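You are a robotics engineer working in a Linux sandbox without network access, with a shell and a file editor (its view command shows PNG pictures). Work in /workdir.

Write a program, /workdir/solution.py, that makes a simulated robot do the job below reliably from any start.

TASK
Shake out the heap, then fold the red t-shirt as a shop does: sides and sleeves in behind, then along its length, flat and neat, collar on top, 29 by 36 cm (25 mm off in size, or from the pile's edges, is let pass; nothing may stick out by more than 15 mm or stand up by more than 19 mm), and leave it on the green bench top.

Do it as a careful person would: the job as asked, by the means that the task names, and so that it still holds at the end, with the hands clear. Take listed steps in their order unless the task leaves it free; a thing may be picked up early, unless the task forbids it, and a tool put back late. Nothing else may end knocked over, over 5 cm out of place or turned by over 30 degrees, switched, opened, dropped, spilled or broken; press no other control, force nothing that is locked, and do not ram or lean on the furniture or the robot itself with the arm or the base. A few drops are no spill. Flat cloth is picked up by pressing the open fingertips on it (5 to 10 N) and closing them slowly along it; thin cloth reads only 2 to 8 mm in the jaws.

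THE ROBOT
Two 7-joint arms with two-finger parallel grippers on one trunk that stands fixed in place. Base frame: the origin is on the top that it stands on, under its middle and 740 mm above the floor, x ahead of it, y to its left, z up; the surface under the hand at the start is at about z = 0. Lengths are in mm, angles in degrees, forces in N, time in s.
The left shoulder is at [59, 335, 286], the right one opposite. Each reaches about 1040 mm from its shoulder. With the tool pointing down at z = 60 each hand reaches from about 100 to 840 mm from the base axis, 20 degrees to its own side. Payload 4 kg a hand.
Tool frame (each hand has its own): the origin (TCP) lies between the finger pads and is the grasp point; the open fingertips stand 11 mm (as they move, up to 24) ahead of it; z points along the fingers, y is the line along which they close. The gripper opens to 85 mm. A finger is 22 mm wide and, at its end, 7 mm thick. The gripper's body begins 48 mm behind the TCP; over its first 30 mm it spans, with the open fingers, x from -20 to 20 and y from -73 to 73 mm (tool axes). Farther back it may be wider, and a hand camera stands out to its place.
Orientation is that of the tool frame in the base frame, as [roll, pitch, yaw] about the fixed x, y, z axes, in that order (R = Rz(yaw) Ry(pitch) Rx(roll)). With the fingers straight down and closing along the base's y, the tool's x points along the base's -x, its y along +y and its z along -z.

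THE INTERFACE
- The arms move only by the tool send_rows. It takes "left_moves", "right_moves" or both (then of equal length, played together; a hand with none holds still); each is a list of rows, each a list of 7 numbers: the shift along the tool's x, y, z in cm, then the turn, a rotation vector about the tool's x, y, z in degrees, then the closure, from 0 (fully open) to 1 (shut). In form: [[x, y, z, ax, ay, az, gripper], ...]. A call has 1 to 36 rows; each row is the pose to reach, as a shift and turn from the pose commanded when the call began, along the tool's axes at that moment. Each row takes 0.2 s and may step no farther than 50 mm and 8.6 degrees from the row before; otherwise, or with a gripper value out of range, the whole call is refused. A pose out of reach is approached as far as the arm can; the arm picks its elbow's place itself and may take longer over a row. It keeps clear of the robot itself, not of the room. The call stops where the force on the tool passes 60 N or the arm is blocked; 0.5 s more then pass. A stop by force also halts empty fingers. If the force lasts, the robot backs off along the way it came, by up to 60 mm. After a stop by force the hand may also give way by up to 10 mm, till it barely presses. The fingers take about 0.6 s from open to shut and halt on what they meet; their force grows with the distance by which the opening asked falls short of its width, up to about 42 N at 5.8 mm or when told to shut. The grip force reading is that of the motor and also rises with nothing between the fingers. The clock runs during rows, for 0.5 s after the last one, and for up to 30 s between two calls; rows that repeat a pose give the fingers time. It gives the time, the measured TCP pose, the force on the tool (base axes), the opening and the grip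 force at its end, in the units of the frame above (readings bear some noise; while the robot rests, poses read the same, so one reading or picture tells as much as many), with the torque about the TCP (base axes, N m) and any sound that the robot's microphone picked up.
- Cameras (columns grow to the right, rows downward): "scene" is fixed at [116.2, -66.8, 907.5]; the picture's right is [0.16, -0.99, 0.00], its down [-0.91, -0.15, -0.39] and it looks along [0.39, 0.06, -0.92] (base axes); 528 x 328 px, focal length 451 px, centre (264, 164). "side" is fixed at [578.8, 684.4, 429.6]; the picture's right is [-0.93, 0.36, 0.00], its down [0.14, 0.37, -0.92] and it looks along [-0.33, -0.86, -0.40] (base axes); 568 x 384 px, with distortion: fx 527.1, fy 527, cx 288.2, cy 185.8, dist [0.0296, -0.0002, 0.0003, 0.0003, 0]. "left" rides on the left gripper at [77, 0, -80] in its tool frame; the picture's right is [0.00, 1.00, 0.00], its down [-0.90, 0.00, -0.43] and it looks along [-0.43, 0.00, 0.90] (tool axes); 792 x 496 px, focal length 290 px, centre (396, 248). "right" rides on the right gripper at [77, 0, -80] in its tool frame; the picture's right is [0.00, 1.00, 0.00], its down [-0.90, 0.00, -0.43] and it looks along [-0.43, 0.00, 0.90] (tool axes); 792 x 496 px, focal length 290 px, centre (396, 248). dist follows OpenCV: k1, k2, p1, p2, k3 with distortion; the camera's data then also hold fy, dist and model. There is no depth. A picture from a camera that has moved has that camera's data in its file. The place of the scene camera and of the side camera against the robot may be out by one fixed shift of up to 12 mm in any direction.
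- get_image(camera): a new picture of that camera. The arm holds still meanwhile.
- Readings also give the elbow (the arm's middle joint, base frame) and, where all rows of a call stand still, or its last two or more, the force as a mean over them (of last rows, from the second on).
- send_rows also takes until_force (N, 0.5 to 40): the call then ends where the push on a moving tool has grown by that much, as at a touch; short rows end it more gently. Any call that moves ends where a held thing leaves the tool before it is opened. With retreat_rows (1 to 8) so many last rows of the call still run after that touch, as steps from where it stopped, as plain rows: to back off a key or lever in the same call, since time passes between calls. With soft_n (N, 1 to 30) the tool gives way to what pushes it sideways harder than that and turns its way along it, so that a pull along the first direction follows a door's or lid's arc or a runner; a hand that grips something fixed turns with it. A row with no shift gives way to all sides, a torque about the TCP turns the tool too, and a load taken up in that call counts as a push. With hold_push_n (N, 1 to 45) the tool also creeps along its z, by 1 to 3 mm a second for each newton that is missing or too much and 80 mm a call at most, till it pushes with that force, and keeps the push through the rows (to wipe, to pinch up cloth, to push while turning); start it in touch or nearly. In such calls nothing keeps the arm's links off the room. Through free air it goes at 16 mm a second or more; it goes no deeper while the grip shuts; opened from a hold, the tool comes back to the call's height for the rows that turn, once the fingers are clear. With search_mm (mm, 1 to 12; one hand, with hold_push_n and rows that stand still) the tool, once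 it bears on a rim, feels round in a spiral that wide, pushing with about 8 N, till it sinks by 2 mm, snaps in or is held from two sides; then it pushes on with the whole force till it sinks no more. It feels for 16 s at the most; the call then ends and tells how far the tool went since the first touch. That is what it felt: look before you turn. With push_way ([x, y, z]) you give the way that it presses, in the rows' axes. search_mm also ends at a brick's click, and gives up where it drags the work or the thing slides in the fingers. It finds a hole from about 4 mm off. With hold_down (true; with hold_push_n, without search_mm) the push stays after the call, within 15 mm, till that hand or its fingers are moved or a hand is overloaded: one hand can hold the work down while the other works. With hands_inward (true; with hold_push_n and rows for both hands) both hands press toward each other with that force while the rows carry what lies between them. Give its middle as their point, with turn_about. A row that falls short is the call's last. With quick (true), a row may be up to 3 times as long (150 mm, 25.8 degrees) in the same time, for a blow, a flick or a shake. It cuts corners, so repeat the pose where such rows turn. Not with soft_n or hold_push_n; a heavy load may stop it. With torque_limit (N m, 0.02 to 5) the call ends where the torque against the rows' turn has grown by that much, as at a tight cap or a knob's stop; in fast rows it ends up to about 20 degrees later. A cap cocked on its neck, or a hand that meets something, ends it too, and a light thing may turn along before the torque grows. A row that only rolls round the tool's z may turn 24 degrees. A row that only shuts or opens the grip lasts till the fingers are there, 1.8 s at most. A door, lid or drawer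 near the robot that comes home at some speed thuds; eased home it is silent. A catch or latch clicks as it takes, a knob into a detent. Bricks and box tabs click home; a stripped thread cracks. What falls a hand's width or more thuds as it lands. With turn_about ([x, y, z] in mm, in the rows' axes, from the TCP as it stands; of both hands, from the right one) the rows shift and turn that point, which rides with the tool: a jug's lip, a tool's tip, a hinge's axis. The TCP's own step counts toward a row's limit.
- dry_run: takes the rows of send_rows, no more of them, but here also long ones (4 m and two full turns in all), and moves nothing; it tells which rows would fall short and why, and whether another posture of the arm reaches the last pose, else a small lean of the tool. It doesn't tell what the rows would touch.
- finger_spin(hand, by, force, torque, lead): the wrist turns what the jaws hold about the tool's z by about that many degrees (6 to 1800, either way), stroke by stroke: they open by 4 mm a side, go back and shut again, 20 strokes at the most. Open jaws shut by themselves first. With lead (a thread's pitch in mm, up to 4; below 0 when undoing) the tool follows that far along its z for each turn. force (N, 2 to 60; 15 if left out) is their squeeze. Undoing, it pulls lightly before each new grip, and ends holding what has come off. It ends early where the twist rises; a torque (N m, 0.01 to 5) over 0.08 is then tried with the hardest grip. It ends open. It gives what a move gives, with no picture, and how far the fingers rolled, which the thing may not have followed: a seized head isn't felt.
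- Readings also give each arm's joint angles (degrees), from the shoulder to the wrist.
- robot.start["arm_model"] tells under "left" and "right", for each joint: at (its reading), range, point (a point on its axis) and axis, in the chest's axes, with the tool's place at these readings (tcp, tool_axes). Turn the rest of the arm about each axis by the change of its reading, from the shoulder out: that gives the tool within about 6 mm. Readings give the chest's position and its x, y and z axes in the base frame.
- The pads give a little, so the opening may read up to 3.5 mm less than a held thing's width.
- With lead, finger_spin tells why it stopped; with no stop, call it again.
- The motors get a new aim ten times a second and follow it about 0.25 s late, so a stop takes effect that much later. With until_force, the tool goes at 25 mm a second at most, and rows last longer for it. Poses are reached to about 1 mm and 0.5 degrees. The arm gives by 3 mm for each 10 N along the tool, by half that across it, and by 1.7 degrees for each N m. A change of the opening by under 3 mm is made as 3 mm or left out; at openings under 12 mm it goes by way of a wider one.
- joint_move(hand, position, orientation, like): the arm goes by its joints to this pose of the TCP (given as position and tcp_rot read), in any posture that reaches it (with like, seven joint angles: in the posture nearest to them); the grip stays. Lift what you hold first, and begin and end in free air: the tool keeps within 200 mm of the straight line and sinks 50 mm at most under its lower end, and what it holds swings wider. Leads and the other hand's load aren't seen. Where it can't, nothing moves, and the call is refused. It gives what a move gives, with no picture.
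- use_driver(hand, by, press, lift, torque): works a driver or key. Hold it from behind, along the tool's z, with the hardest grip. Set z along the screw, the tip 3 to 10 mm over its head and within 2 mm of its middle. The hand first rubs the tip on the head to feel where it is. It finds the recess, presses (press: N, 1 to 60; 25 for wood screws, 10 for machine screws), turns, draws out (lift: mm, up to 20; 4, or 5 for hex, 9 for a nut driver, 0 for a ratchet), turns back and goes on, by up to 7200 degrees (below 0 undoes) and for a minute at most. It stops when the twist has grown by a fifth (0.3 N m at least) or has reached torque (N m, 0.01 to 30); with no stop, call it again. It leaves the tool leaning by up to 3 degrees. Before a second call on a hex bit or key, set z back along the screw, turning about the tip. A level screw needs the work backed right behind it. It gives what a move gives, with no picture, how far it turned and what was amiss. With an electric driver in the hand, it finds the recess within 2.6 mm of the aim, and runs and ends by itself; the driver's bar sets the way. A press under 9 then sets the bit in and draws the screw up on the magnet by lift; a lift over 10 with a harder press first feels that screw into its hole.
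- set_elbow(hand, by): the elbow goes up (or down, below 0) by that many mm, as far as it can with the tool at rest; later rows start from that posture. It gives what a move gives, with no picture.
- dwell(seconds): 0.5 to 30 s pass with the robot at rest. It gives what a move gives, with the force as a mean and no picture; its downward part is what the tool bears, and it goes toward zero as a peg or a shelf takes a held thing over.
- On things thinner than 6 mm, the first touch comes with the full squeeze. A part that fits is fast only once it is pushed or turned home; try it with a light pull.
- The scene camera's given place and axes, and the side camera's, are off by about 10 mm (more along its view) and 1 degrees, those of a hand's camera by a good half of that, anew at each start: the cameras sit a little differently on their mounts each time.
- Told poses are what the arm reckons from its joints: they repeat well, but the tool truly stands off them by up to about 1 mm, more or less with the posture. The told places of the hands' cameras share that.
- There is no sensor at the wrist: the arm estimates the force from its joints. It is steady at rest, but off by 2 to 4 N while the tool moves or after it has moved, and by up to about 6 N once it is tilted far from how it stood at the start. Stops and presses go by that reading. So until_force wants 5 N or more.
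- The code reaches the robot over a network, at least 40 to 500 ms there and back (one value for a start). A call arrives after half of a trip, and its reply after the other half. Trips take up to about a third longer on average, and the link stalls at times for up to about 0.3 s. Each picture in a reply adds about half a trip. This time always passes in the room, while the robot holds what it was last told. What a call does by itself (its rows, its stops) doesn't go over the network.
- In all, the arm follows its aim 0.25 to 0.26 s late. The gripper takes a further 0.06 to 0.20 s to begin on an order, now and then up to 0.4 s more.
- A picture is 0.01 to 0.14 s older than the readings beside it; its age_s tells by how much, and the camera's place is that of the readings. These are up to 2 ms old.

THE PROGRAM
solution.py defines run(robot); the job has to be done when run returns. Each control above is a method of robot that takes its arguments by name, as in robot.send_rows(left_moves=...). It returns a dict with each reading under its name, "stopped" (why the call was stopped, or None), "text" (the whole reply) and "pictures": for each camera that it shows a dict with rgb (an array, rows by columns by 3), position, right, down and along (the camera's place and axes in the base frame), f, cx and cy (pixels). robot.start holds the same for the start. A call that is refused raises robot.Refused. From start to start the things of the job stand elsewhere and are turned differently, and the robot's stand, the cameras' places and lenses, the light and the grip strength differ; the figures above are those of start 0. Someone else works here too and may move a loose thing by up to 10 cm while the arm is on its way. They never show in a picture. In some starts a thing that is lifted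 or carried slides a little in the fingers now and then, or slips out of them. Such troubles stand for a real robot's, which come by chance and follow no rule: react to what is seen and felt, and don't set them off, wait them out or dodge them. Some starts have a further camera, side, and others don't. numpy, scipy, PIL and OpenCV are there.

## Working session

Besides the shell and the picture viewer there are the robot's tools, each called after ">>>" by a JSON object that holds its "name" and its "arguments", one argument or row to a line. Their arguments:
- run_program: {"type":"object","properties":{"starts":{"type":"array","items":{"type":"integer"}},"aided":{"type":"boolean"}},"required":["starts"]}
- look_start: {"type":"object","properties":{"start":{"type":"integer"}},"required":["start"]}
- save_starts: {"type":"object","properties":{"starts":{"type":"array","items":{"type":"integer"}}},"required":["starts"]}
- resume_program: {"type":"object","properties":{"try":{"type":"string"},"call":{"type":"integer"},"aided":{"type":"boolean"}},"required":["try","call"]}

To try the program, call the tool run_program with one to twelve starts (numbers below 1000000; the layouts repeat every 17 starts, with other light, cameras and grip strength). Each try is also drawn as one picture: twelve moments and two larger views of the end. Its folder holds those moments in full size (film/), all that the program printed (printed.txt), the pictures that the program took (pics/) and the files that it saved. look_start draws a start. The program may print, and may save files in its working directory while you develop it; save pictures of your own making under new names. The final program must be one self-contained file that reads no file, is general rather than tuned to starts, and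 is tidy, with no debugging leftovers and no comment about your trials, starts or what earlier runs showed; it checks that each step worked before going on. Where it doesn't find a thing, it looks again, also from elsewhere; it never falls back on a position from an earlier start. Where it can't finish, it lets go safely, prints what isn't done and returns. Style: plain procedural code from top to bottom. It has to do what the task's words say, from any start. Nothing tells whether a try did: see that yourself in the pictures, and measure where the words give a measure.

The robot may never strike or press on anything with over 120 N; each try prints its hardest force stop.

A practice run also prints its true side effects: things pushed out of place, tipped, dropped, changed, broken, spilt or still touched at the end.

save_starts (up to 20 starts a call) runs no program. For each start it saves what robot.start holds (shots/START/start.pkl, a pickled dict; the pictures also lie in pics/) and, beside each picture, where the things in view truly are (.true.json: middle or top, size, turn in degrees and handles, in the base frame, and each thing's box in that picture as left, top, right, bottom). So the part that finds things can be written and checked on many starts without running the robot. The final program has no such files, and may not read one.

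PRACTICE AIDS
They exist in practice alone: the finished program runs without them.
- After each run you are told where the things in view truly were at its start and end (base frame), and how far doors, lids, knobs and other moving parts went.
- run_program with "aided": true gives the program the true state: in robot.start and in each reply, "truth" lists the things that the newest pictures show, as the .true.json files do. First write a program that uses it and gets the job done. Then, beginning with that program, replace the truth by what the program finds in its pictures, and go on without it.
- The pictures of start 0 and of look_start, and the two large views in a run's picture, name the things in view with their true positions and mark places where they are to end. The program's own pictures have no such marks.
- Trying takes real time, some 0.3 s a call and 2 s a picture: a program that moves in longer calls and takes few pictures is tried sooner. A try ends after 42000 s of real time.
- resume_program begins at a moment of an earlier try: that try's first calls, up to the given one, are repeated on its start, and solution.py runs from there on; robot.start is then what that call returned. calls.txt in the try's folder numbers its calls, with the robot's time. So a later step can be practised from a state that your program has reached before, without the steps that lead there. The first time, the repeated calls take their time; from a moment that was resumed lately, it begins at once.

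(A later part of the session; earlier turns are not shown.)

View /workdir/v/a.png

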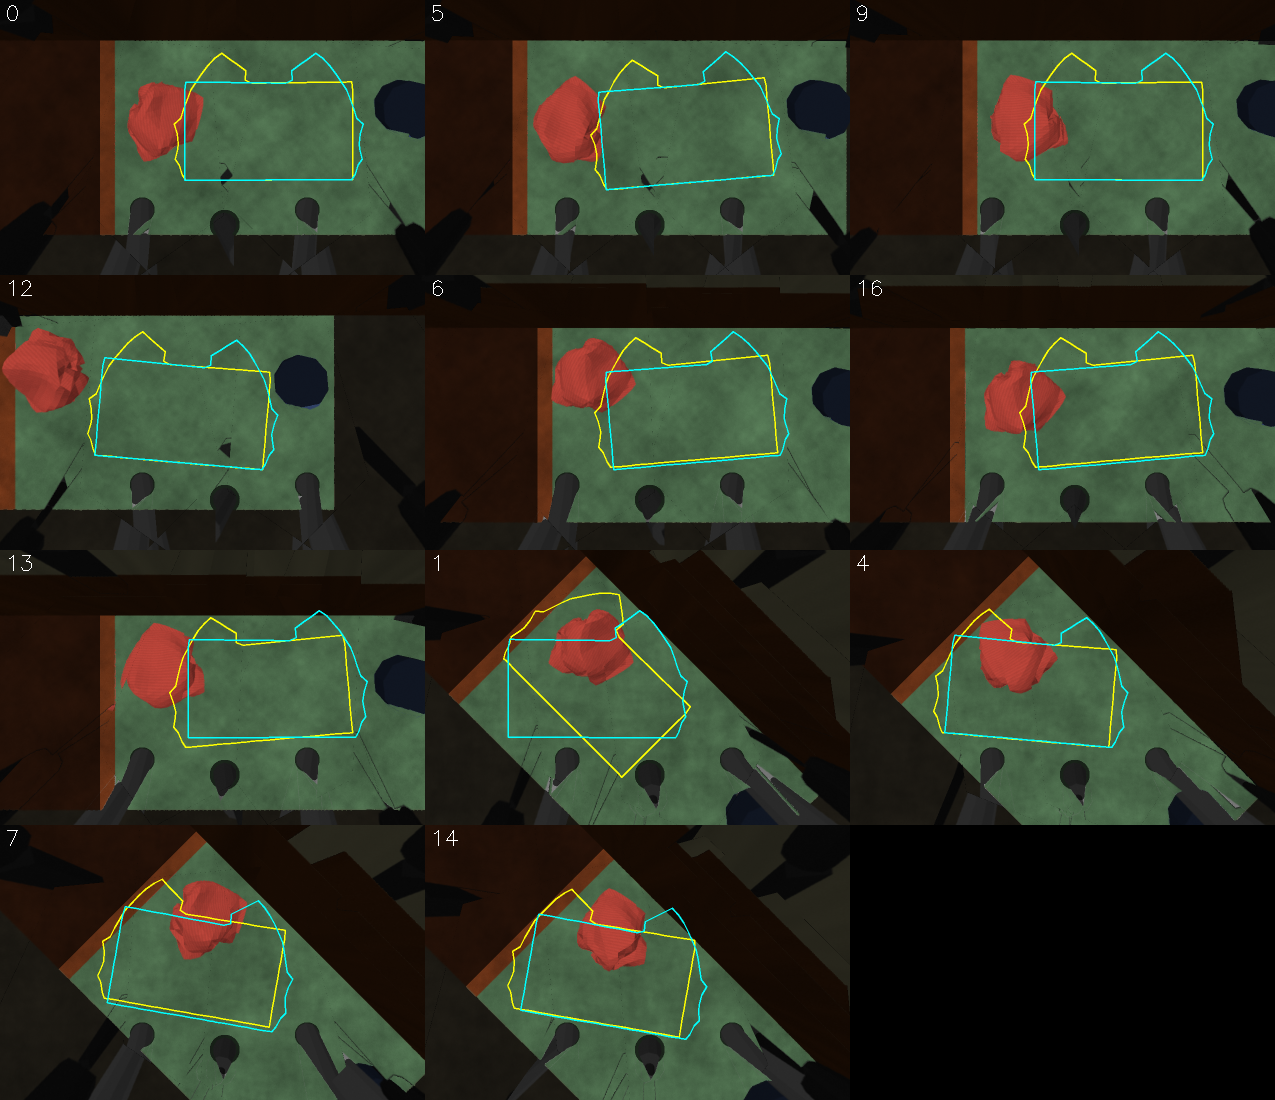

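```bash
cd /workdir && ls -la . src dev runs && cat build.sh && cat src/a_motion.py
```

```text
.:
total 104
drwxr-xr-x 10 agent agent  4096 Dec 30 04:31 .
drwxr-xr-x 22 root  root   4096 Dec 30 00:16 ..
-rwxr-xr-x  1 agent agent   245 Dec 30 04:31 build.sh
drwxr-xr-x  3 agent agent  4096 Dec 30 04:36 dev
-rw-r--r--  1 agent agent 35421 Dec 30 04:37 dev_solution.py
drwxr-xr-x  5 agent agent  4096 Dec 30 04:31 loc
drwxr-xr-x  2 agent agent  4096 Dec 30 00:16 pics
drwxr-xr-x 34 agent agent  4096 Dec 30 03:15 runs
drwxr-xr-x 19 agent agent  4096 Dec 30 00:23 shots
-rw-r--r--  1 agent agent 20420 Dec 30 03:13 solution.py
drwxr-xr-x  2 agent agent  4096 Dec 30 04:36 src
drwxr-xr-x  3 agent agent  4096 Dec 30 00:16 start0
drwxr-xr-x  2 agent agent  4096 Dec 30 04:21 v

dev:
total 136
drwxr-xr-x  3 agent agent  4096 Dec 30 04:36 .
drwxr-xr-x 10 agent agent  4096 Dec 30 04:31 ..
-rw-r--r--  1 agent agent  1403 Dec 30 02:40 an1.py
-rw-r--r--  1 agent agent  2197 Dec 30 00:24 base0.py
-rw-r--r--  1 agent agent 16121 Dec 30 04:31 cloth.py
-rw-r--r--  1 agent agent  1035 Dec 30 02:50 devlog.py
-rw-r--r--  1 agent agent  8099 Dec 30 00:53 e2.py
-rw-r--r--  1 agent agent  8499 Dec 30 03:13 e3.py
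drwxr-xr-x  2 agent agent  4096 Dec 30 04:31 heaps
-rw-r--r--  1 agent agent  8088 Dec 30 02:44 jit.py
-rw-r--r--  1 agent agent  1990 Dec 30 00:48 kin.py
-rw-r--r--  1 agent agent  1744 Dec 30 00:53 kmock.py
-rw-r--r--  1 agent agent   682 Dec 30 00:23 m0.py
-rw-r--r--  1 agent agent 14534 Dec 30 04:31 mock.py
-rw-r--r--  1 agent agent   432 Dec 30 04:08 mont.py
-rw-r--r--  1 agent agent 10886 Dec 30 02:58 motion.py
-rw-r--r--  1 agent agent  1033 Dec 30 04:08 rect.py
-rw-r--r--  1 agent agent  1785 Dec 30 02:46 t1.py
-rw-r--r--  1 agent agent   695 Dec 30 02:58 t2.py
-rw-r--r--  1 agent agent  1452 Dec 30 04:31 t3.py
-rw-r--r--  1 agent agent  1578 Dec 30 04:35 t4.py
-rw-r--r--  1 agent agent   953 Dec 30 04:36 t5.py

runs:
total 136
drwxr-xr-x 34 agent agent 4096 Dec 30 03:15 .
drwxr-xr-x 10 agent agent 4096 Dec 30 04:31 ..
drwxr-xr-x  3 agent agent 4096 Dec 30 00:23 002_start1
drwxr-xr-x  4 agent agent 4096 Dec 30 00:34 003_start0
drwxr-xr-x  4 agent agent 4096 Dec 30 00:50 004_start0
drwxr-xr-x  4 agent agent 4096 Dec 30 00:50 004_start1
drwxr-xr-x  4 agent agent 4096 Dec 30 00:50 004_start12
drwxr-xr-x  4 agent agent 4096 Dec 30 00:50 004_start13
drwxr-xr-x  4 agent agent 4096 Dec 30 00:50 004_start14
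drwxr-xr-x  4 agent agent 4096 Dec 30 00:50 004_start16
drwxr-xr-x  4 agent agent 4096 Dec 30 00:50 004_start3
drwxr-xr-x  4 agent agent 4096 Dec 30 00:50 004_start4
drwxr-xr-x  4 agent agent 4096 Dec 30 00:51 004_start5
drwxr-xr-x  4 agent agent 4096 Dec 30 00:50 004_start6
drwxr-xr-x  4 agent agent 4096 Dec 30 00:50 004_start7
drwxr-xr-x  4 agent agent 4096 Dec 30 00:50 004_start9
drwxr-xr-x  4 agent agent 4096 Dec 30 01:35 005_start0
drwxr-xr-x  4 agent agent 4096 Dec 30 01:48 005_start11
drwxr-xr-x  4 agent agent 4096 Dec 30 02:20 005_start12
drwxr-xr-x  4 agent agent 4096 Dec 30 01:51 005_start2
drwxr-xr-x  4 agent agent 4096 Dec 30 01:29 005_start5
drwxr-xr-x  4 agent agent 4096 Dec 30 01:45 005_start9
drwxr-xr-x  4 agent agent 4096 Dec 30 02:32 006_start0
drwxr-xr-x  4 agent agent 4096 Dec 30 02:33 006_start11
drwxr-xr-x  4 agent agent 4096 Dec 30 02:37 006_start12
drwxr-xr-x  4 agent agent 4096 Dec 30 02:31 006_start2
drwxr-xr-x  4 agent agent 4096 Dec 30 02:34 006_start5
drwxr-xr-x  4 agent agent 4096 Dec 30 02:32 006_start9
drwxr-xr-x  4 agent agent 4096 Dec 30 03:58 007_start0
drwxr-xr-x  4 agent agent 4096 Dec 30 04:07 007_start11
drwxr-xr-x  4 agent agent 4096 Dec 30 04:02 007_start12
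drwxr-xr-x  4 agent agent 4096 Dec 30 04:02 007_start2
drwxr-xr-x  4 agent agent 4096 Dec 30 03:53 007_start5
drwxr-xr-x  4 agent agent 4096 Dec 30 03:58 007_start9

src:
total 52
drwxr-xr-x  2 agent agent  4096 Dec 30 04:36 .
drwxr-xr-x 10 agent agent  4096 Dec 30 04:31 ..
-rw-r--r--  1 agent agent 13349 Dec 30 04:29 a_motion.py
-rw-r--r--  1 agent agent 10154 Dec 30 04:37 b_vision.py
-rw-r--r--  1 agent agent  9701 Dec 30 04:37 c_shirt.py
-rw-r--r--  1 agent agent  2217 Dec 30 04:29 z_dev.py
#!/bin/bash
# dev build -> $1 (default dev_solution.py); "final" strips the DEV lines into solution.py
cd /workdir
if [ "$1" = final ]; then cat src/[a-y]_*.py | grep -v '#DEV$' > solution.py; else cat src/[a-z]_*.py > ${1:-dev_solution.py}; fi
"""Shake out a heaped t-shirt and fold it as a shop does, with two arms and their hand cameras."""
import itertools

import cv2
import numpy as np
from scipy.optimize import least_squares
from scipy.spatial import cKDTree
from scipy.spatial.transform import Rotation as Rot

HANDS = ("left", "right")
OTHER = {"left": "right", "right": "left"}
SIDE = {"left": 1, "right": -1}
UPPER_ARM, FOREARM, WRIST_TO_TIPS, SHOULDER_HEIGHT = 420.8, 314.3, 331.0, 286.0
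# Balls that cover a gripper, its camera and the wrist: tool x, y, z and radius.
HAND_BALLS = np.array([[0, 0, 8, 14], [0, 45, -60, 28], [0, -45, -60, 28], [0, 0, -100, 44], [80, 0, -82, 22],
                       [-45, 0, -110, 24], [55, 24, -155, 26], [55, -24, -155, 26], [0, 0, -170, 46],
                       [0, 0, -240, 52], [0, 0, -310, 56]], float)
ARM_RADII = np.r_[HAND_BALLS[:, 3], 50, 50, 50, 58, 52, 52, 52]

# What is known of the robot and the room, and the last readings.
W = {}


class Trouble(Exception):
    """A step did not work out."""


def unit(v):
    return np.asarray(v, float) / max(np.linalg.norm(v), 1e-9)


def heading(v):
    return np.degrees(np.arctan2(v[1], v[0]))


def direction(angle):
    return np.array([np.cos(np.radians(angle)), np.sin(np.radians(angle))])


def axes_of(angle):
    """Rows: the direction at this angle, and the one to its left."""
    return np.array([direction(angle), direction(angle + 90)])


def wrap(angle):
    return (angle + 180) % 360 - 180


def at(xy, z):
    return np.array([xy[0], xy[1], z], float)


# ---------------------------------------------------------------- arms
# A hand's state: the place of its fingertips (3), the way in which its camera stands out (yaw), the opening,
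# and its lean (2) beyond the tilt that the arm needs at that place.

def load_arms(start):
    W["arm"], W["shoulder"], W["state"] = {}, {}, {}
    chest = np.array(start["chest position"], float)
    for hand in HANDS:
        model = start["arm_model"][hand]
        axes = np.array([unit(a) for a in model["axis"]])
        points = np.array(model["point"]) + chest
        W["arm"][hand] = dict(at=np.array(model["at"]), limits=np.array(model["range"]).T, axes=axes, points=points,
                              skew=np.array([np.cross(np.eye(3), a) for a in axes]), tcp=model["tcp"] + chest,
                              tool=Rot.from_matrix(np.array(model["tool_axes"]).T).as_matrix())
        W["shoulder"][hand] = points[0, :2]
        sync(hand)


def forward(hand, q):
    """Tool place and axes, and the joints' places and axes, for a stack of postures."""
    arm = W["arm"][hand]
    a = np.radians(q - arm["at"])[..., None, None]
    turns = np.eye(3) + np.sin(a) * arm["skew"] + (1 - np.cos(a)) * (arm["skew"] @ arm["skew"])
    links = np.diff(np.vstack([arm["points"], arm["tcp"]]), axis=0)
    for j in range(1, 7):
        turns[:, j] = turns[:, j - 1] @ turns[:, j]
    ends = arm["points"][0] + np.cumsum((turns @ links[..., None])[..., 0], axis=1)
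    joints = np.concatenate([np.broadcast_to(arm["points"][0], (len(q), 1, 3)), ends[:, :6]], axis=1)
    return ends[:, 6], turns[:, 6] @ arm["tool"], joints, (turns @ arm["axes"][..., None])[..., 0]


def cover(place, turn, joints):
    shoulder, elbow, wrist = joints[:, 1:2], joints[:, 3:4], joints[:, 5:6]
    return np.concatenate([place[:, None] + HAND_BALLS[:, :3] @ turn.transpose(0, 2, 1),
                           wrist + (elbow - wrist) * np.array([.25, .5, .75, 1])[:, None],
                           elbow + (shoulder - elbow) * np.array([.25, .5, .75])[:, None]], axis=1)


def follow(hand, places, turns):
    """Postures that the arm takes along several paths, the balls that cover it, and how far it falls short."""
    low, high = W["arm"][hand]["limits"]
    q = np.tile(np.array(W["reply"][hand + "_joint angles"], float), (len(places), 1))
    place, turn, joints, axes = forward(hand, q)
    postures, balls, short = [], [], []
    for k in range(places.shape[1]):
        for step in range(3):
            d = turns[:, k] @ turn.transpose(0, 2, 1)
            error = np.c_[(places[:, k] - place) / 300, (d - d.transpose(0, 2, 1))[:, [2, 0, 1], [1, 2, 0]] / 2]
            if step == 2:
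                break
            jac = np.concatenate([np.cross(axes, place[:, None] - joints) / 300, axes], axis=2)
            jac = jac * ((q > low) & (q < high) | (step == 0))[..., None]
            dq = jac @ np.linalg.solve(jac.transpose(0, 2, 1) @ jac + 1e-3 * np.eye(6), error[..., None])
            q = np.clip(q + np.clip(np.degrees(dq[..., 0]), -25, 25), low, high)
            place, turn, joints, axes = forward(hand, q)
        postures.append(q)
        balls.append(cover(place, turn, joints))
        short.append(300 * np.linalg.norm(error, axis=1))
    return np.stack(postures, 1), np.stack(balls, 1), np.stack(short, 1)


def tilt_for(hand, places):
    """The least tilt of the fingers away from the shoulder (a rotation vector) that leaves the arm at ease."""
    out = places[:, :2] - W["shoulder"][hand]
    reach = np.linalg.norm(out, axis=1)[:, None]
    tilts = np.arange(-35, 120, 1.0)
    a = reach - WRIST_TO_TIPS * np.sin(np.radians(tilts))
    b = places[:, 2:] + WRIST_TO_TIPS * np.cos(np.radians(tilts)) - SHOULDER_HEIGHT
    span = np.hypot(a, b)
    bend = np.arccos(np.clip((span ** 2 - UPPER_ARM ** 2 - FOREARM ** 2) / (2 * UPPER_ARM * FOREARM), -1, 1))
    lift = np.arctan2(a, b) - np.arctan2(FOREARM * np.sin(bend), UPPER_ARM + FOREARM * np.cos(bend))
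    wrist = 180 - tilts - np.degrees(lift + bend)
    strain = ((np.maximum(span - 700, 0) / 3) ** 2 + (np.maximum(275 - span, 0) / 3) ** 2
              + np.maximum(wrist - 100, 0) ** 2 + np.maximum(12 - wrist, 0) ** 2 + (np.maximum(90 - a, 0) / 10) ** 2)
    cost = strain + 2 * np.abs(tilts)
    weight = np.exp(cost.min(1, keepdims=True) - cost)
    return np.c_[out[:, 1], -out[:, 0]] / reach * ((weight * tilts).sum(1) / weight.sum(1))[:, None]


def tips_ahead(opening):
    """How far the fingertips stand ahead of the TCP."""
    return 11 + 53 * (np.cos(np.arcsin((opening / 2 - 5.1) / 57)) - 0.755)


def tool_poses(hand, states):
    lean = np.c_[tilt_for(hand, states[:, :3]) + states[:, 5:7], np.zeros(len(states))]
    upright = Rot.from_euler("xz", np.c_[np.full(len(states), 180), states[:, 3]], degrees=True)
    turns = Rot.from_rotvec(lean, degrees=True) * upright
    return states[:, :3] - turns.apply([0, 0, 1]) * tips_ahead(states[:, 4:5]), turns


def azimuth(hand, place):
    return heading(np.asarray(place[:2]) - W["shoulder"][hand])


def sync(hand):
    """Take the hand's state from its readings."""
    reply, arm = W["reply"], W["arm"][hand]
    turn = Rot.from_euler("xyz", reply[hand + "_tcp_rot"], degrees=True)
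    z = turn.apply([0, 0, 1])
    opening = W["state"][hand][4] if hand in W["state"] else min(reply[hand + "_gripper_width"], 85)
    place = reply[hand + "_position"] + z * tips_ahead(opening)
    lean = unit(np.cross([0, 0, -1], z)) * np.degrees(np.arccos(np.clip(-z[2], -1, 1)))
    yaw = heading((Rot.from_rotvec(-lean, degrees=True) * turn).apply([1, 0, 0]))
    near = azimuth(hand, place) - reply[hand + "_joint angles"][6] * arm["axes"][6] @ arm["tool"][:, 2]
    W["state"][hand] = np.r_[place, near + wrap(yaw - near), opening, lean[:2] - tilt_for(hand, place[None])[0]]


def place_of(hand):
    return W["state"][hand][:3].copy()


def pose(place=None, yaw=None, opening=None, lean=None):
    """A hand's goal; what is left out stays as it is."""
    goal = np.full(7, np.nan)
    for part, value in ((slice(0, 3), place), (3, yaw), (4, opening), (slice(5, 7), lean)):
        if value is not None:
            goal[part] = value
    return goal


def trace(ways, quick=False):
    """Row by row states of both hands through waypoints: dicts of goals by hand, maybe with speed and rows."""
    now = W["state"]
    rows = {hand: [] for hand in HANDS}
    fine = np.linspace(0, 1, 13)
    for way in ways:
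        goal = {hand: np.where(np.isnan(way[hand]), now[hand], way[hand]) if hand in way else now[hand]
                for hand in HANDS}
        need = np.full(12, way.get("rows", 1) / 12)
        for hand in HANDS:
            if hand in way:
                places, turns = tool_poses(hand, now[hand] + fine[:, None] * (goal[hand] - now[hand]))
                angles = np.degrees((turns[:-1].inv() * turns[1:]).magnitude())
                lengths = np.linalg.norm(np.diff(places, axis=0), axis=1)
                need = np.maximum(need, np.maximum(angles / (20 if quick else 7.4),
                                                   5 * lengths / way.get("speed", 235)))
        clock = np.r_[0, np.cumsum(need)]
        count = int(np.ceil(clock[-1] - 0.02))
        shares = np.interp(np.arange(1, count + 1) * clock[-1] / count, clock, fine)
        for hand in HANDS:
            rows[hand].append(now[hand] + shares[:, None] * (goal[hand] - now[hand]))
        now = goal
    return {hand: np.vstack(rows[hand]) for hand in HANDS}


def room_gaps(balls):
    """Least clearance between an arm and the walls, the things past the bench's end, the post and the arms' feet."""
    x, y, z = balls[..., 0], balls[..., 1], balls[..., 2]
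    gaps = np.hypot(x + 0.2 * np.maximum(z - 90, 0), y) - np.where(z < 150, 65, 25)
    for foot in W["shoulder"].values():
        apart = np.hypot(np.hypot(x - foot[0], y - foot[1]), np.maximum(z - SHOULDER_HEIGHT, 0)) - 50
        gaps[..., :-3] = np.minimum(gaps, apart)[..., :-3]
    gaps[..., 1:] = np.minimum(gaps, z)[..., 1:]
    if "bench" in W:
        bench = W["bench"]
        back, left = np.moveaxis(balls[..., :2] @ bench["axes"].T, -1, 0)
        gaps = np.minimum(gaps, np.minimum(bench["wall"] - back, left - bench["right"]))
        for past, height in ((80, 100), (200, 350)):
            gaps = np.minimum(gaps, np.hypot(np.maximum(bench["left"] + past - left, 0), np.maximum(z - height, 0)))
    return (gaps - ARM_RADII).min(-1)


def rehearse(traces):
    """For each trace, how badly (in mm) it would fall short, pass a joint's end or come too near to something."""
    length = max(len(t["left"]) for t in traces)
    risk, body = np.zeros(len(traces)), {}
    for hand in HANDS:
        states = np.stack([np.vstack([t[hand]] + [t[hand][-1:]] * (length - len(t[hand]))) for t in traces])
        if (states == W["state"][hand]).all():
            states = states[:, :1]
        distinct, index = np.unique(states.reshape(-1, 7), axis=0, return_inverse=True)
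        places, turns = tool_poses(hand, distinct)
        index = index.reshape(len(traces), -1)
        q, body[hand], short = follow(hand, places[index], turns.as_matrix()[index])
        low, high = W["arm"][hand]["limits"]
        risk += np.maximum(short - 4, 0).max(1) + np.maximum(4 - np.minimum(q - low, high - q), 0).max((1, 2))
        risk += np.maximum(14 - room_gaps(body[hand]), 0).max(1)
    apart = np.linalg.norm(body["left"][:, :, :, None] - body["right"][:, :, None], axis=-1)
    return risk + np.maximum(16 - (apart - ARM_RADII[:, None] - ARM_RADII).min((1, 2, 3)), 0)


def play(rows, **options):
    """Send a trace; it is trouble if it doesn't run to its end."""
    hands = [hand for hand in HANDS if (rows[hand] != W["state"][hand]).any()] or ["left"]
    for first in range(0, len(rows["left"]), 36):
        call, ends = {}, {}
        for hand in hands:
            states = rows[hand][first:first + 36]
            places, turns = tool_poses(hand, np.vstack([W["state"][hand], states]))
            back = turns[0].inv()
            call[hand + "_moves"] = np.c_[back.apply(places[1:] - places[0]) / 10,
                                          (back * turns[1:]).as_rotvec(degrees=True),
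                                          np.clip(1 - states[:, 4] / 85, 0, 1)].tolist()
            ends[hand] = states[-1].copy(), places[-1]
        reply = W["reply"] = W["robot"].send_rows(**call, **options)
        missed = 0
        for hand, (state, place) in ends.items():
            if not reply["stopped"]:
                W["state"][hand] = state
            elif reply[hand + "_gripper_width"] > 16 or W["state"][hand][4] > 0:
                W["state"][hand][4] = min(reply[hand + "_gripper_width"], 85)
            miss = np.linalg.norm(place - reply[hand + "_position"])
            missed = max(missed, miss)
            if reply["stopped"] or miss > 15 or miss > 5 and state[2] > 100 and state[4] > 0:
                sync(hand)
        report(call, options, missed)  #DEV
        if reply["stopped"] or missed > 30:
            raise Trouble(reply["stopped"] or "an arm fell short")


def move(*ways, quick=False):
    rows = trace(ways, quick)
    risk = rehearse([rows])[0]
    log("risk", round(risk)) if risk > 0 else None  #DEV
    if risk > 25:
        raise Trouble("the way is not free")
    play(rows, **({"quick": True} if quick else {}))


def choose(plans, extra=0):
    """The index of the best of several lists of waypoints."""
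    traces = [trace(ways) for ways in plans]
    risk = rehearse(traces)
    best = int(np.argmin(6 * risk + [len(t["left"]) for t in traces] + np.asarray(extra)))
    log("choose", best, "of", len(plans), "risk", round(risk[best]), "rows", len(traces[best]["left"]))  #DEV
    if risk[best] > 25:
        raise Trouble("the arms can't do it from here")
    return best
```

```bash
cd /workdir && cat src/b_vision.py
```

```text
# ---------------------------------------------------------------- pictures

CELL = 2.0
CORNER = np.array([-400.0, -1100.0])
GRID = np.stack(np.meshgrid(CORNER[0] + CELL * np.arange(700), CORNER[1] + CELL * np.arange(1100), indexing="ij"),
                -1).astype(np.float32)


def shoot(camera):
    return dict(W["robot"].get_image(camera=camera)["pictures"][camera], name=camera)


def camera_of(picture, fix=None):
    """The camera's place and its axes (columns), set right by what the survey found."""
    axes = np.array([picture[k] for k in ("right", "down", "along")], float).T
    if fix is None:
        fix = W["fix"].get(picture["name"], np.zeros(6))
    return picture["position"] + axes @ fix[:3], axes @ Rot.from_rotvec(fix[3:], degrees=True).as_matrix()


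def to_bench(picture, pixels, fix=None):
    """Where the rays through these pixels meet the bench top, and how long they are."""
    place, axes = camera_of(picture, fix)
    rays = np.c_[(pixels + 0.5 - [picture["cx"], picture["cy"]]) / picture["f"], np.ones(len(pixels))] @ axes.T
    depth = place[2] / np.maximum(-rays[:, 2], 0.05)
    return place[:2] + rays[:, :2] * depth[:, None], depth * np.linalg.norm(rays, axis=1)


def sample(picture, image, points, height):
    """An image's values at points of a level plane; zero where the camera doesn't see them."""
    place, axes = camera_of(picture)
    seen = points @ axes[:2].astype(np.float32) + ((at((0, 0), height) - place) @ axes).astype(np.float32)
    scale = np.float32(picture["f"]) / np.maximum(seen[..., 2], 1e-3)
    return cv2.remap(image, (seen[..., 0] * scale + np.float32(picture["cx"] - 0.5)).clip(-9, 9999),
                     (seen[..., 1] * scale + np.float32(picture["cy"] - 0.5)).clip(-9, 9999), cv2.INTER_LINEAR)


def colours(picture):
    """Masks of the red cloth, the green top and brown wood."""
    rgb = cv2.GaussianBlur(np.asarray(picture["rgb"], np.float32), (0, 0), 0.7) + 4
    red, blue = np.log(rgb[..., 0] / rgb[..., 1]), np.log(rgb[..., 2] / rgb[..., 1])
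    if picture["name"] not in W["cast"]:
        greenish = (red < -0.12) & (blue < -0.05) & (rgb[..., 1] > 35)
        if greenish.sum() > 2000:
            W["cast"][picture["name"]] = np.median(red[greenish]), np.median(blue[greenish])
    top_red, top_blue = W["cast"].get(picture["name"], (-0.35, -0.3))
    red, blue = red - top_red, blue - top_blue
    warm = red > 0.65
    cloth = warm & (blue > -0.16)
    return cloth, (red < 0.2) & (np.abs(blue) < 0.2) & (rgb[..., 1] > 20), warm & ~cloth


def cell_of(points):
    index = np.round((np.asarray(points) - CORNER) / CELL).astype(int)
    return index[..., 0].clip(0, GRID.shape[0] - 1), index[..., 1].clip(0, GRID.shape[1] - 1)


def disc(radius):
    return cv2.getStructuringElement(cv2.MORPH_ELLIPSE, (2 * int(radius / CELL) + 1,) * 2)


def evidence(pictures):
    """For each cell of the bench and each picture, how much it shows cloth and how much bare top."""
    cloth, bare = [], []
    for picture in pictures:
        red, green, wood = colours(picture)
        both = sample(picture, np.dstack([red, green, wood]).astype(np.float32), GRID, 2.0)
        cloth.append(both[..., 0])
        bare.append(both[..., 1] + both[..., 2])
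    return np.array(cloth), np.array(bare)


def shirt_mask(pictures, footprint=False):
    """The shirt as seen from above; with footprint, only where no picture shows the bare top."""
    cloth, bare = evidence(pictures)
    if footprint:
        mask = (cloth.max(0) > 0.5) & (bare.max(0) < 0.5)
    else:
        near = np.array([1 / np.maximum(((GRID - np.float32(p["position"][:2])) ** 2).sum(-1) + p["position"][2] ** 2,
                                        1) ** 2 for p in pictures])
        mask = (((cloth - bare) * near).sum(0) > 0) & (cloth.max(0) > 0.3)
    mask = cv2.morphologyEx((mask & W["area"]).astype(np.uint8), cv2.MORPH_OPEN, disc(3))
    count, labels, stats, _ = cv2.connectedComponentsWithStats(cv2.morphologyEx(mask, cv2.MORPH_CLOSE, disc(4)))
    on_bench = np.bincount(labels[W["top"]], minlength=count)[1:]
    if count < 2 or on_bench.max() * CELL ** 2 < 1000:
        return None
    outer = cv2.findContours((labels == 1 + on_bench.argmax()).astype(np.uint8), cv2.RETR_EXTERNAL,
                             cv2.CHAIN_APPROX_NONE)[0]
    return cv2.drawContours(np.zeros_like(mask), outer, 0, 1, -1)


def outline_of(mask):
    contour = max(cv2.findContours(mask, cv2.RETR_EXTERNAL, cv2.CHAIN_APPROX_NONE)[0], key=len)
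    return CORNER + CELL * contour[:, 0, ::-1]


# ---------------------------------------------------------------- the room

def green_rim(picture):
    """Pixels on the rim of the green top, and some from its inside."""
    green = cv2.morphologyEx(colours(picture)[1].astype(np.uint8), cv2.MORPH_OPEN, np.ones((5, 5)))
    count, labels, stats, _ = cv2.connectedComponentsWithStats(green)
    green = ((stats[:, cv2.CC_STAT_AREA] > 2500)[labels] & (green > 0)).astype(np.uint8)
    rim = cv2.morphologyEx(green, cv2.MORPH_GRADIENT, np.ones((3, 3)))
    rim[:4] = rim[-4:] = rim[:, :4] = rim[:, -4:] = 0
    return np.argwhere(rim)[::7, ::-1].astype(float), 4.0 * np.argwhere(green[::4, ::4])[:, ::-1]


def fit_bench(pictures):
    """Fit a rectangle to the green top, and with it the small errors of the two hand cameras."""
    rims, insides = zip(*[green_rim(p) for p in pictures])
    rim, length = map(np.concatenate, zip(*[to_bench(p, r) for p, r in zip(pictures, rims)]))
    inside, far = map(np.concatenate, zip(*[to_bench(p, r) for p, r in zip(pictures, insides)]))
    inside, weight = inside[far < 1300], 600 / length * (length < 1300)

    def straightness(angle):
        bins = ((rim @ axes_of(angle).T + 2000) / 8).astype(int).clip(0, 500)
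        return sum((np.bincount(column, weight)[1:500] ** 2).sum() for column in bins.T)

    angle = max(np.arange(-45, 45, 0.5), key=straightness)
    if np.diff(np.ptp(inside @ axes_of(angle).T, axis=0))[0] < 0:
        angle -= 90 * np.sign(angle)
    guess = np.r_[angle, np.percentile(inside @ axes_of(angle).T, [0.05, 99.95], axis=0).T.ravel(), np.zeros(12)]
    spread = np.r_[5, [40] * 4, ([4] * 3 + [0.5] * 3) * 2]

    def gaps(x):
        points = np.vstack([to_bench(p, r, x[5:].reshape(2, 6)[HANDS.index(p["name"])])[0]
                            for p, r in zip(pictures, rims)]) @ axes_of(x[0]).T
        return points[:, [0, 0, 1, 1]] - x[1:5]

    x = guess
    for gate in (30, 15, 7):
        found = np.abs(gaps(x))
        side = found.argmin(1)
        use = np.nonzero((found.min(1) < gate) & (weight > 0))[0]
        x = least_squares(lambda x: np.r_[gaps(x)[use, side[use]] * weight[use] / 4, (x - guess) / spread], x,
                          loss="soft_l1", f_scale=0.5, x_scale=spread, max_nfev=12).x
    log("bench", x.round(2).tolist(), np.bincount(side[use]), np.abs(gaps(x)[use, side[use]]).mean().round(2))  #DEV
    W["fix"] = dict(zip(HANDS, x[5:].reshape(2, 6)))
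    W["bench"] = dict(angle=x[0], axes=axes_of(x[0]), front=x[1], wall=x[2], right=x[3], left=x[4])


def map_room(pictures):
    """Mark the bench top, and for each cell how far it is from anything on which cloth can't lie."""
    bench = W["bench"]
    back, left = np.moveaxis(GRID @ bench["axes"].T, -1, 0)
    strip = (back > bench["front"]) & (back < bench["wall"]) & (left > bench["right"])
    W["top"], W["area"] = strip & (left < bench["left"]), strip & (left < bench["left"] + 85)
    cloth, bare = evidence(pictures)
    free = ((cloth + bare).max(0) > 0.5) & strip & (left < bench["left"] + 60)
    free = cv2.morphologyEx(free.astype(np.uint8), cv2.MORPH_CLOSE, disc(12))
    _, labels, stats, _ = cv2.connectedComponentsWithStats(1 - free)
    free[(stats[:, cv2.CC_STAT_AREA] * CELL ** 2 < 5000)[labels]] = 1
    for x, y, radius in [(*foot, 50) for foot in W["shoulder"].values()] + [(0, 0, 60)]:
        free[np.hypot(GRID[..., 0] - x, GRID[..., 1] - y) < radius] = 0
    W["room"] = CELL * (cv2.distanceTransform(free, cv2.DIST_L2, 5) - cv2.distanceTransform(1 - free, cv2.DIST_L2, 5))


def raise_elbows():
    """Bring an elbow that has drifted sideways back up."""
    for hand in HANDS:
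        angles = W["reply"][hand + "_joint angles"]
        if abs(angles[2] + 0.2 * angles[6]) > 18 and angles[1] > 11:
            W["reply"] = W["robot"].set_elbow(hand=hand, by=100)
            log("elbow", hand, I(angles), I(W["reply"][hand + "_joint angles"]), W["reply"]["clock"])  #DEV
            sync(hand)


def survey():
    """Look round from two spots well inside the green top."""
    first = [dict(p, name=name) for name, p in W["robot"].start["pictures"].items()]
    green = np.vstack([to_bench(p, green_rim(p)[1])[0] for p in first])
    hull = cv2.convexHull(green[np.linalg.norm(green, axis=1) < 1300].astype(np.float32))
    spots, merits = {}, {}
    for hand in HANDS:
        reach, angle = np.array(list(itertools.product((470, 430, 390, 350), range(-70, 71, 5)))).T
        spots[hand] = W["shoulder"][hand] + (reach * direction(angle)).T
        inside = [cv2.pointPolygonTest(hull, tuple(p), True) for p in spots[hand]]
        merits[hand] = (np.minimum(inside, 170) + 0.2 * reach - 0.3 * np.abs(angle)
                        - 0.03 * np.linalg.norm(spots[hand] - place_of(hand)[:2], axis=1))
    apart = (spots["left"][:, None] - spots["right"]) @ unit(place_of("left") - place_of("right"))[:2]
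    merit = merits["left"][:, None] + merits["right"] + np.minimum(apart, 320)
    spots = {hand: spots[hand][k] for hand, k in zip(HANDS, np.unravel_index(merit.argmax(), merit.shape))}
    log("perch", spots)  #DEV
    ahead = np.mean([azimuth(hand, spots[hand]) for hand in HANDS])
    move({hand: pose(at(spots[hand], 250), opening=85, lean=(0, 0)) for hand in HANDS},
         {hand: pose(yaw=ahead) for hand in HANDS})
    raise_elbows()
    pictures = [p for p in first if p["name"] in HANDS]
    for turn, height in ((80, 380), (-80, 380), (0, 380)):
        move({hand: pose(at(spots[hand], height), ahead + turn) for hand in HANDS})
        pictures += [shoot(hand) for hand in HANDS]
    fit_bench(pictures)
    map_room(pictures)
    return pictures[-6:]
```

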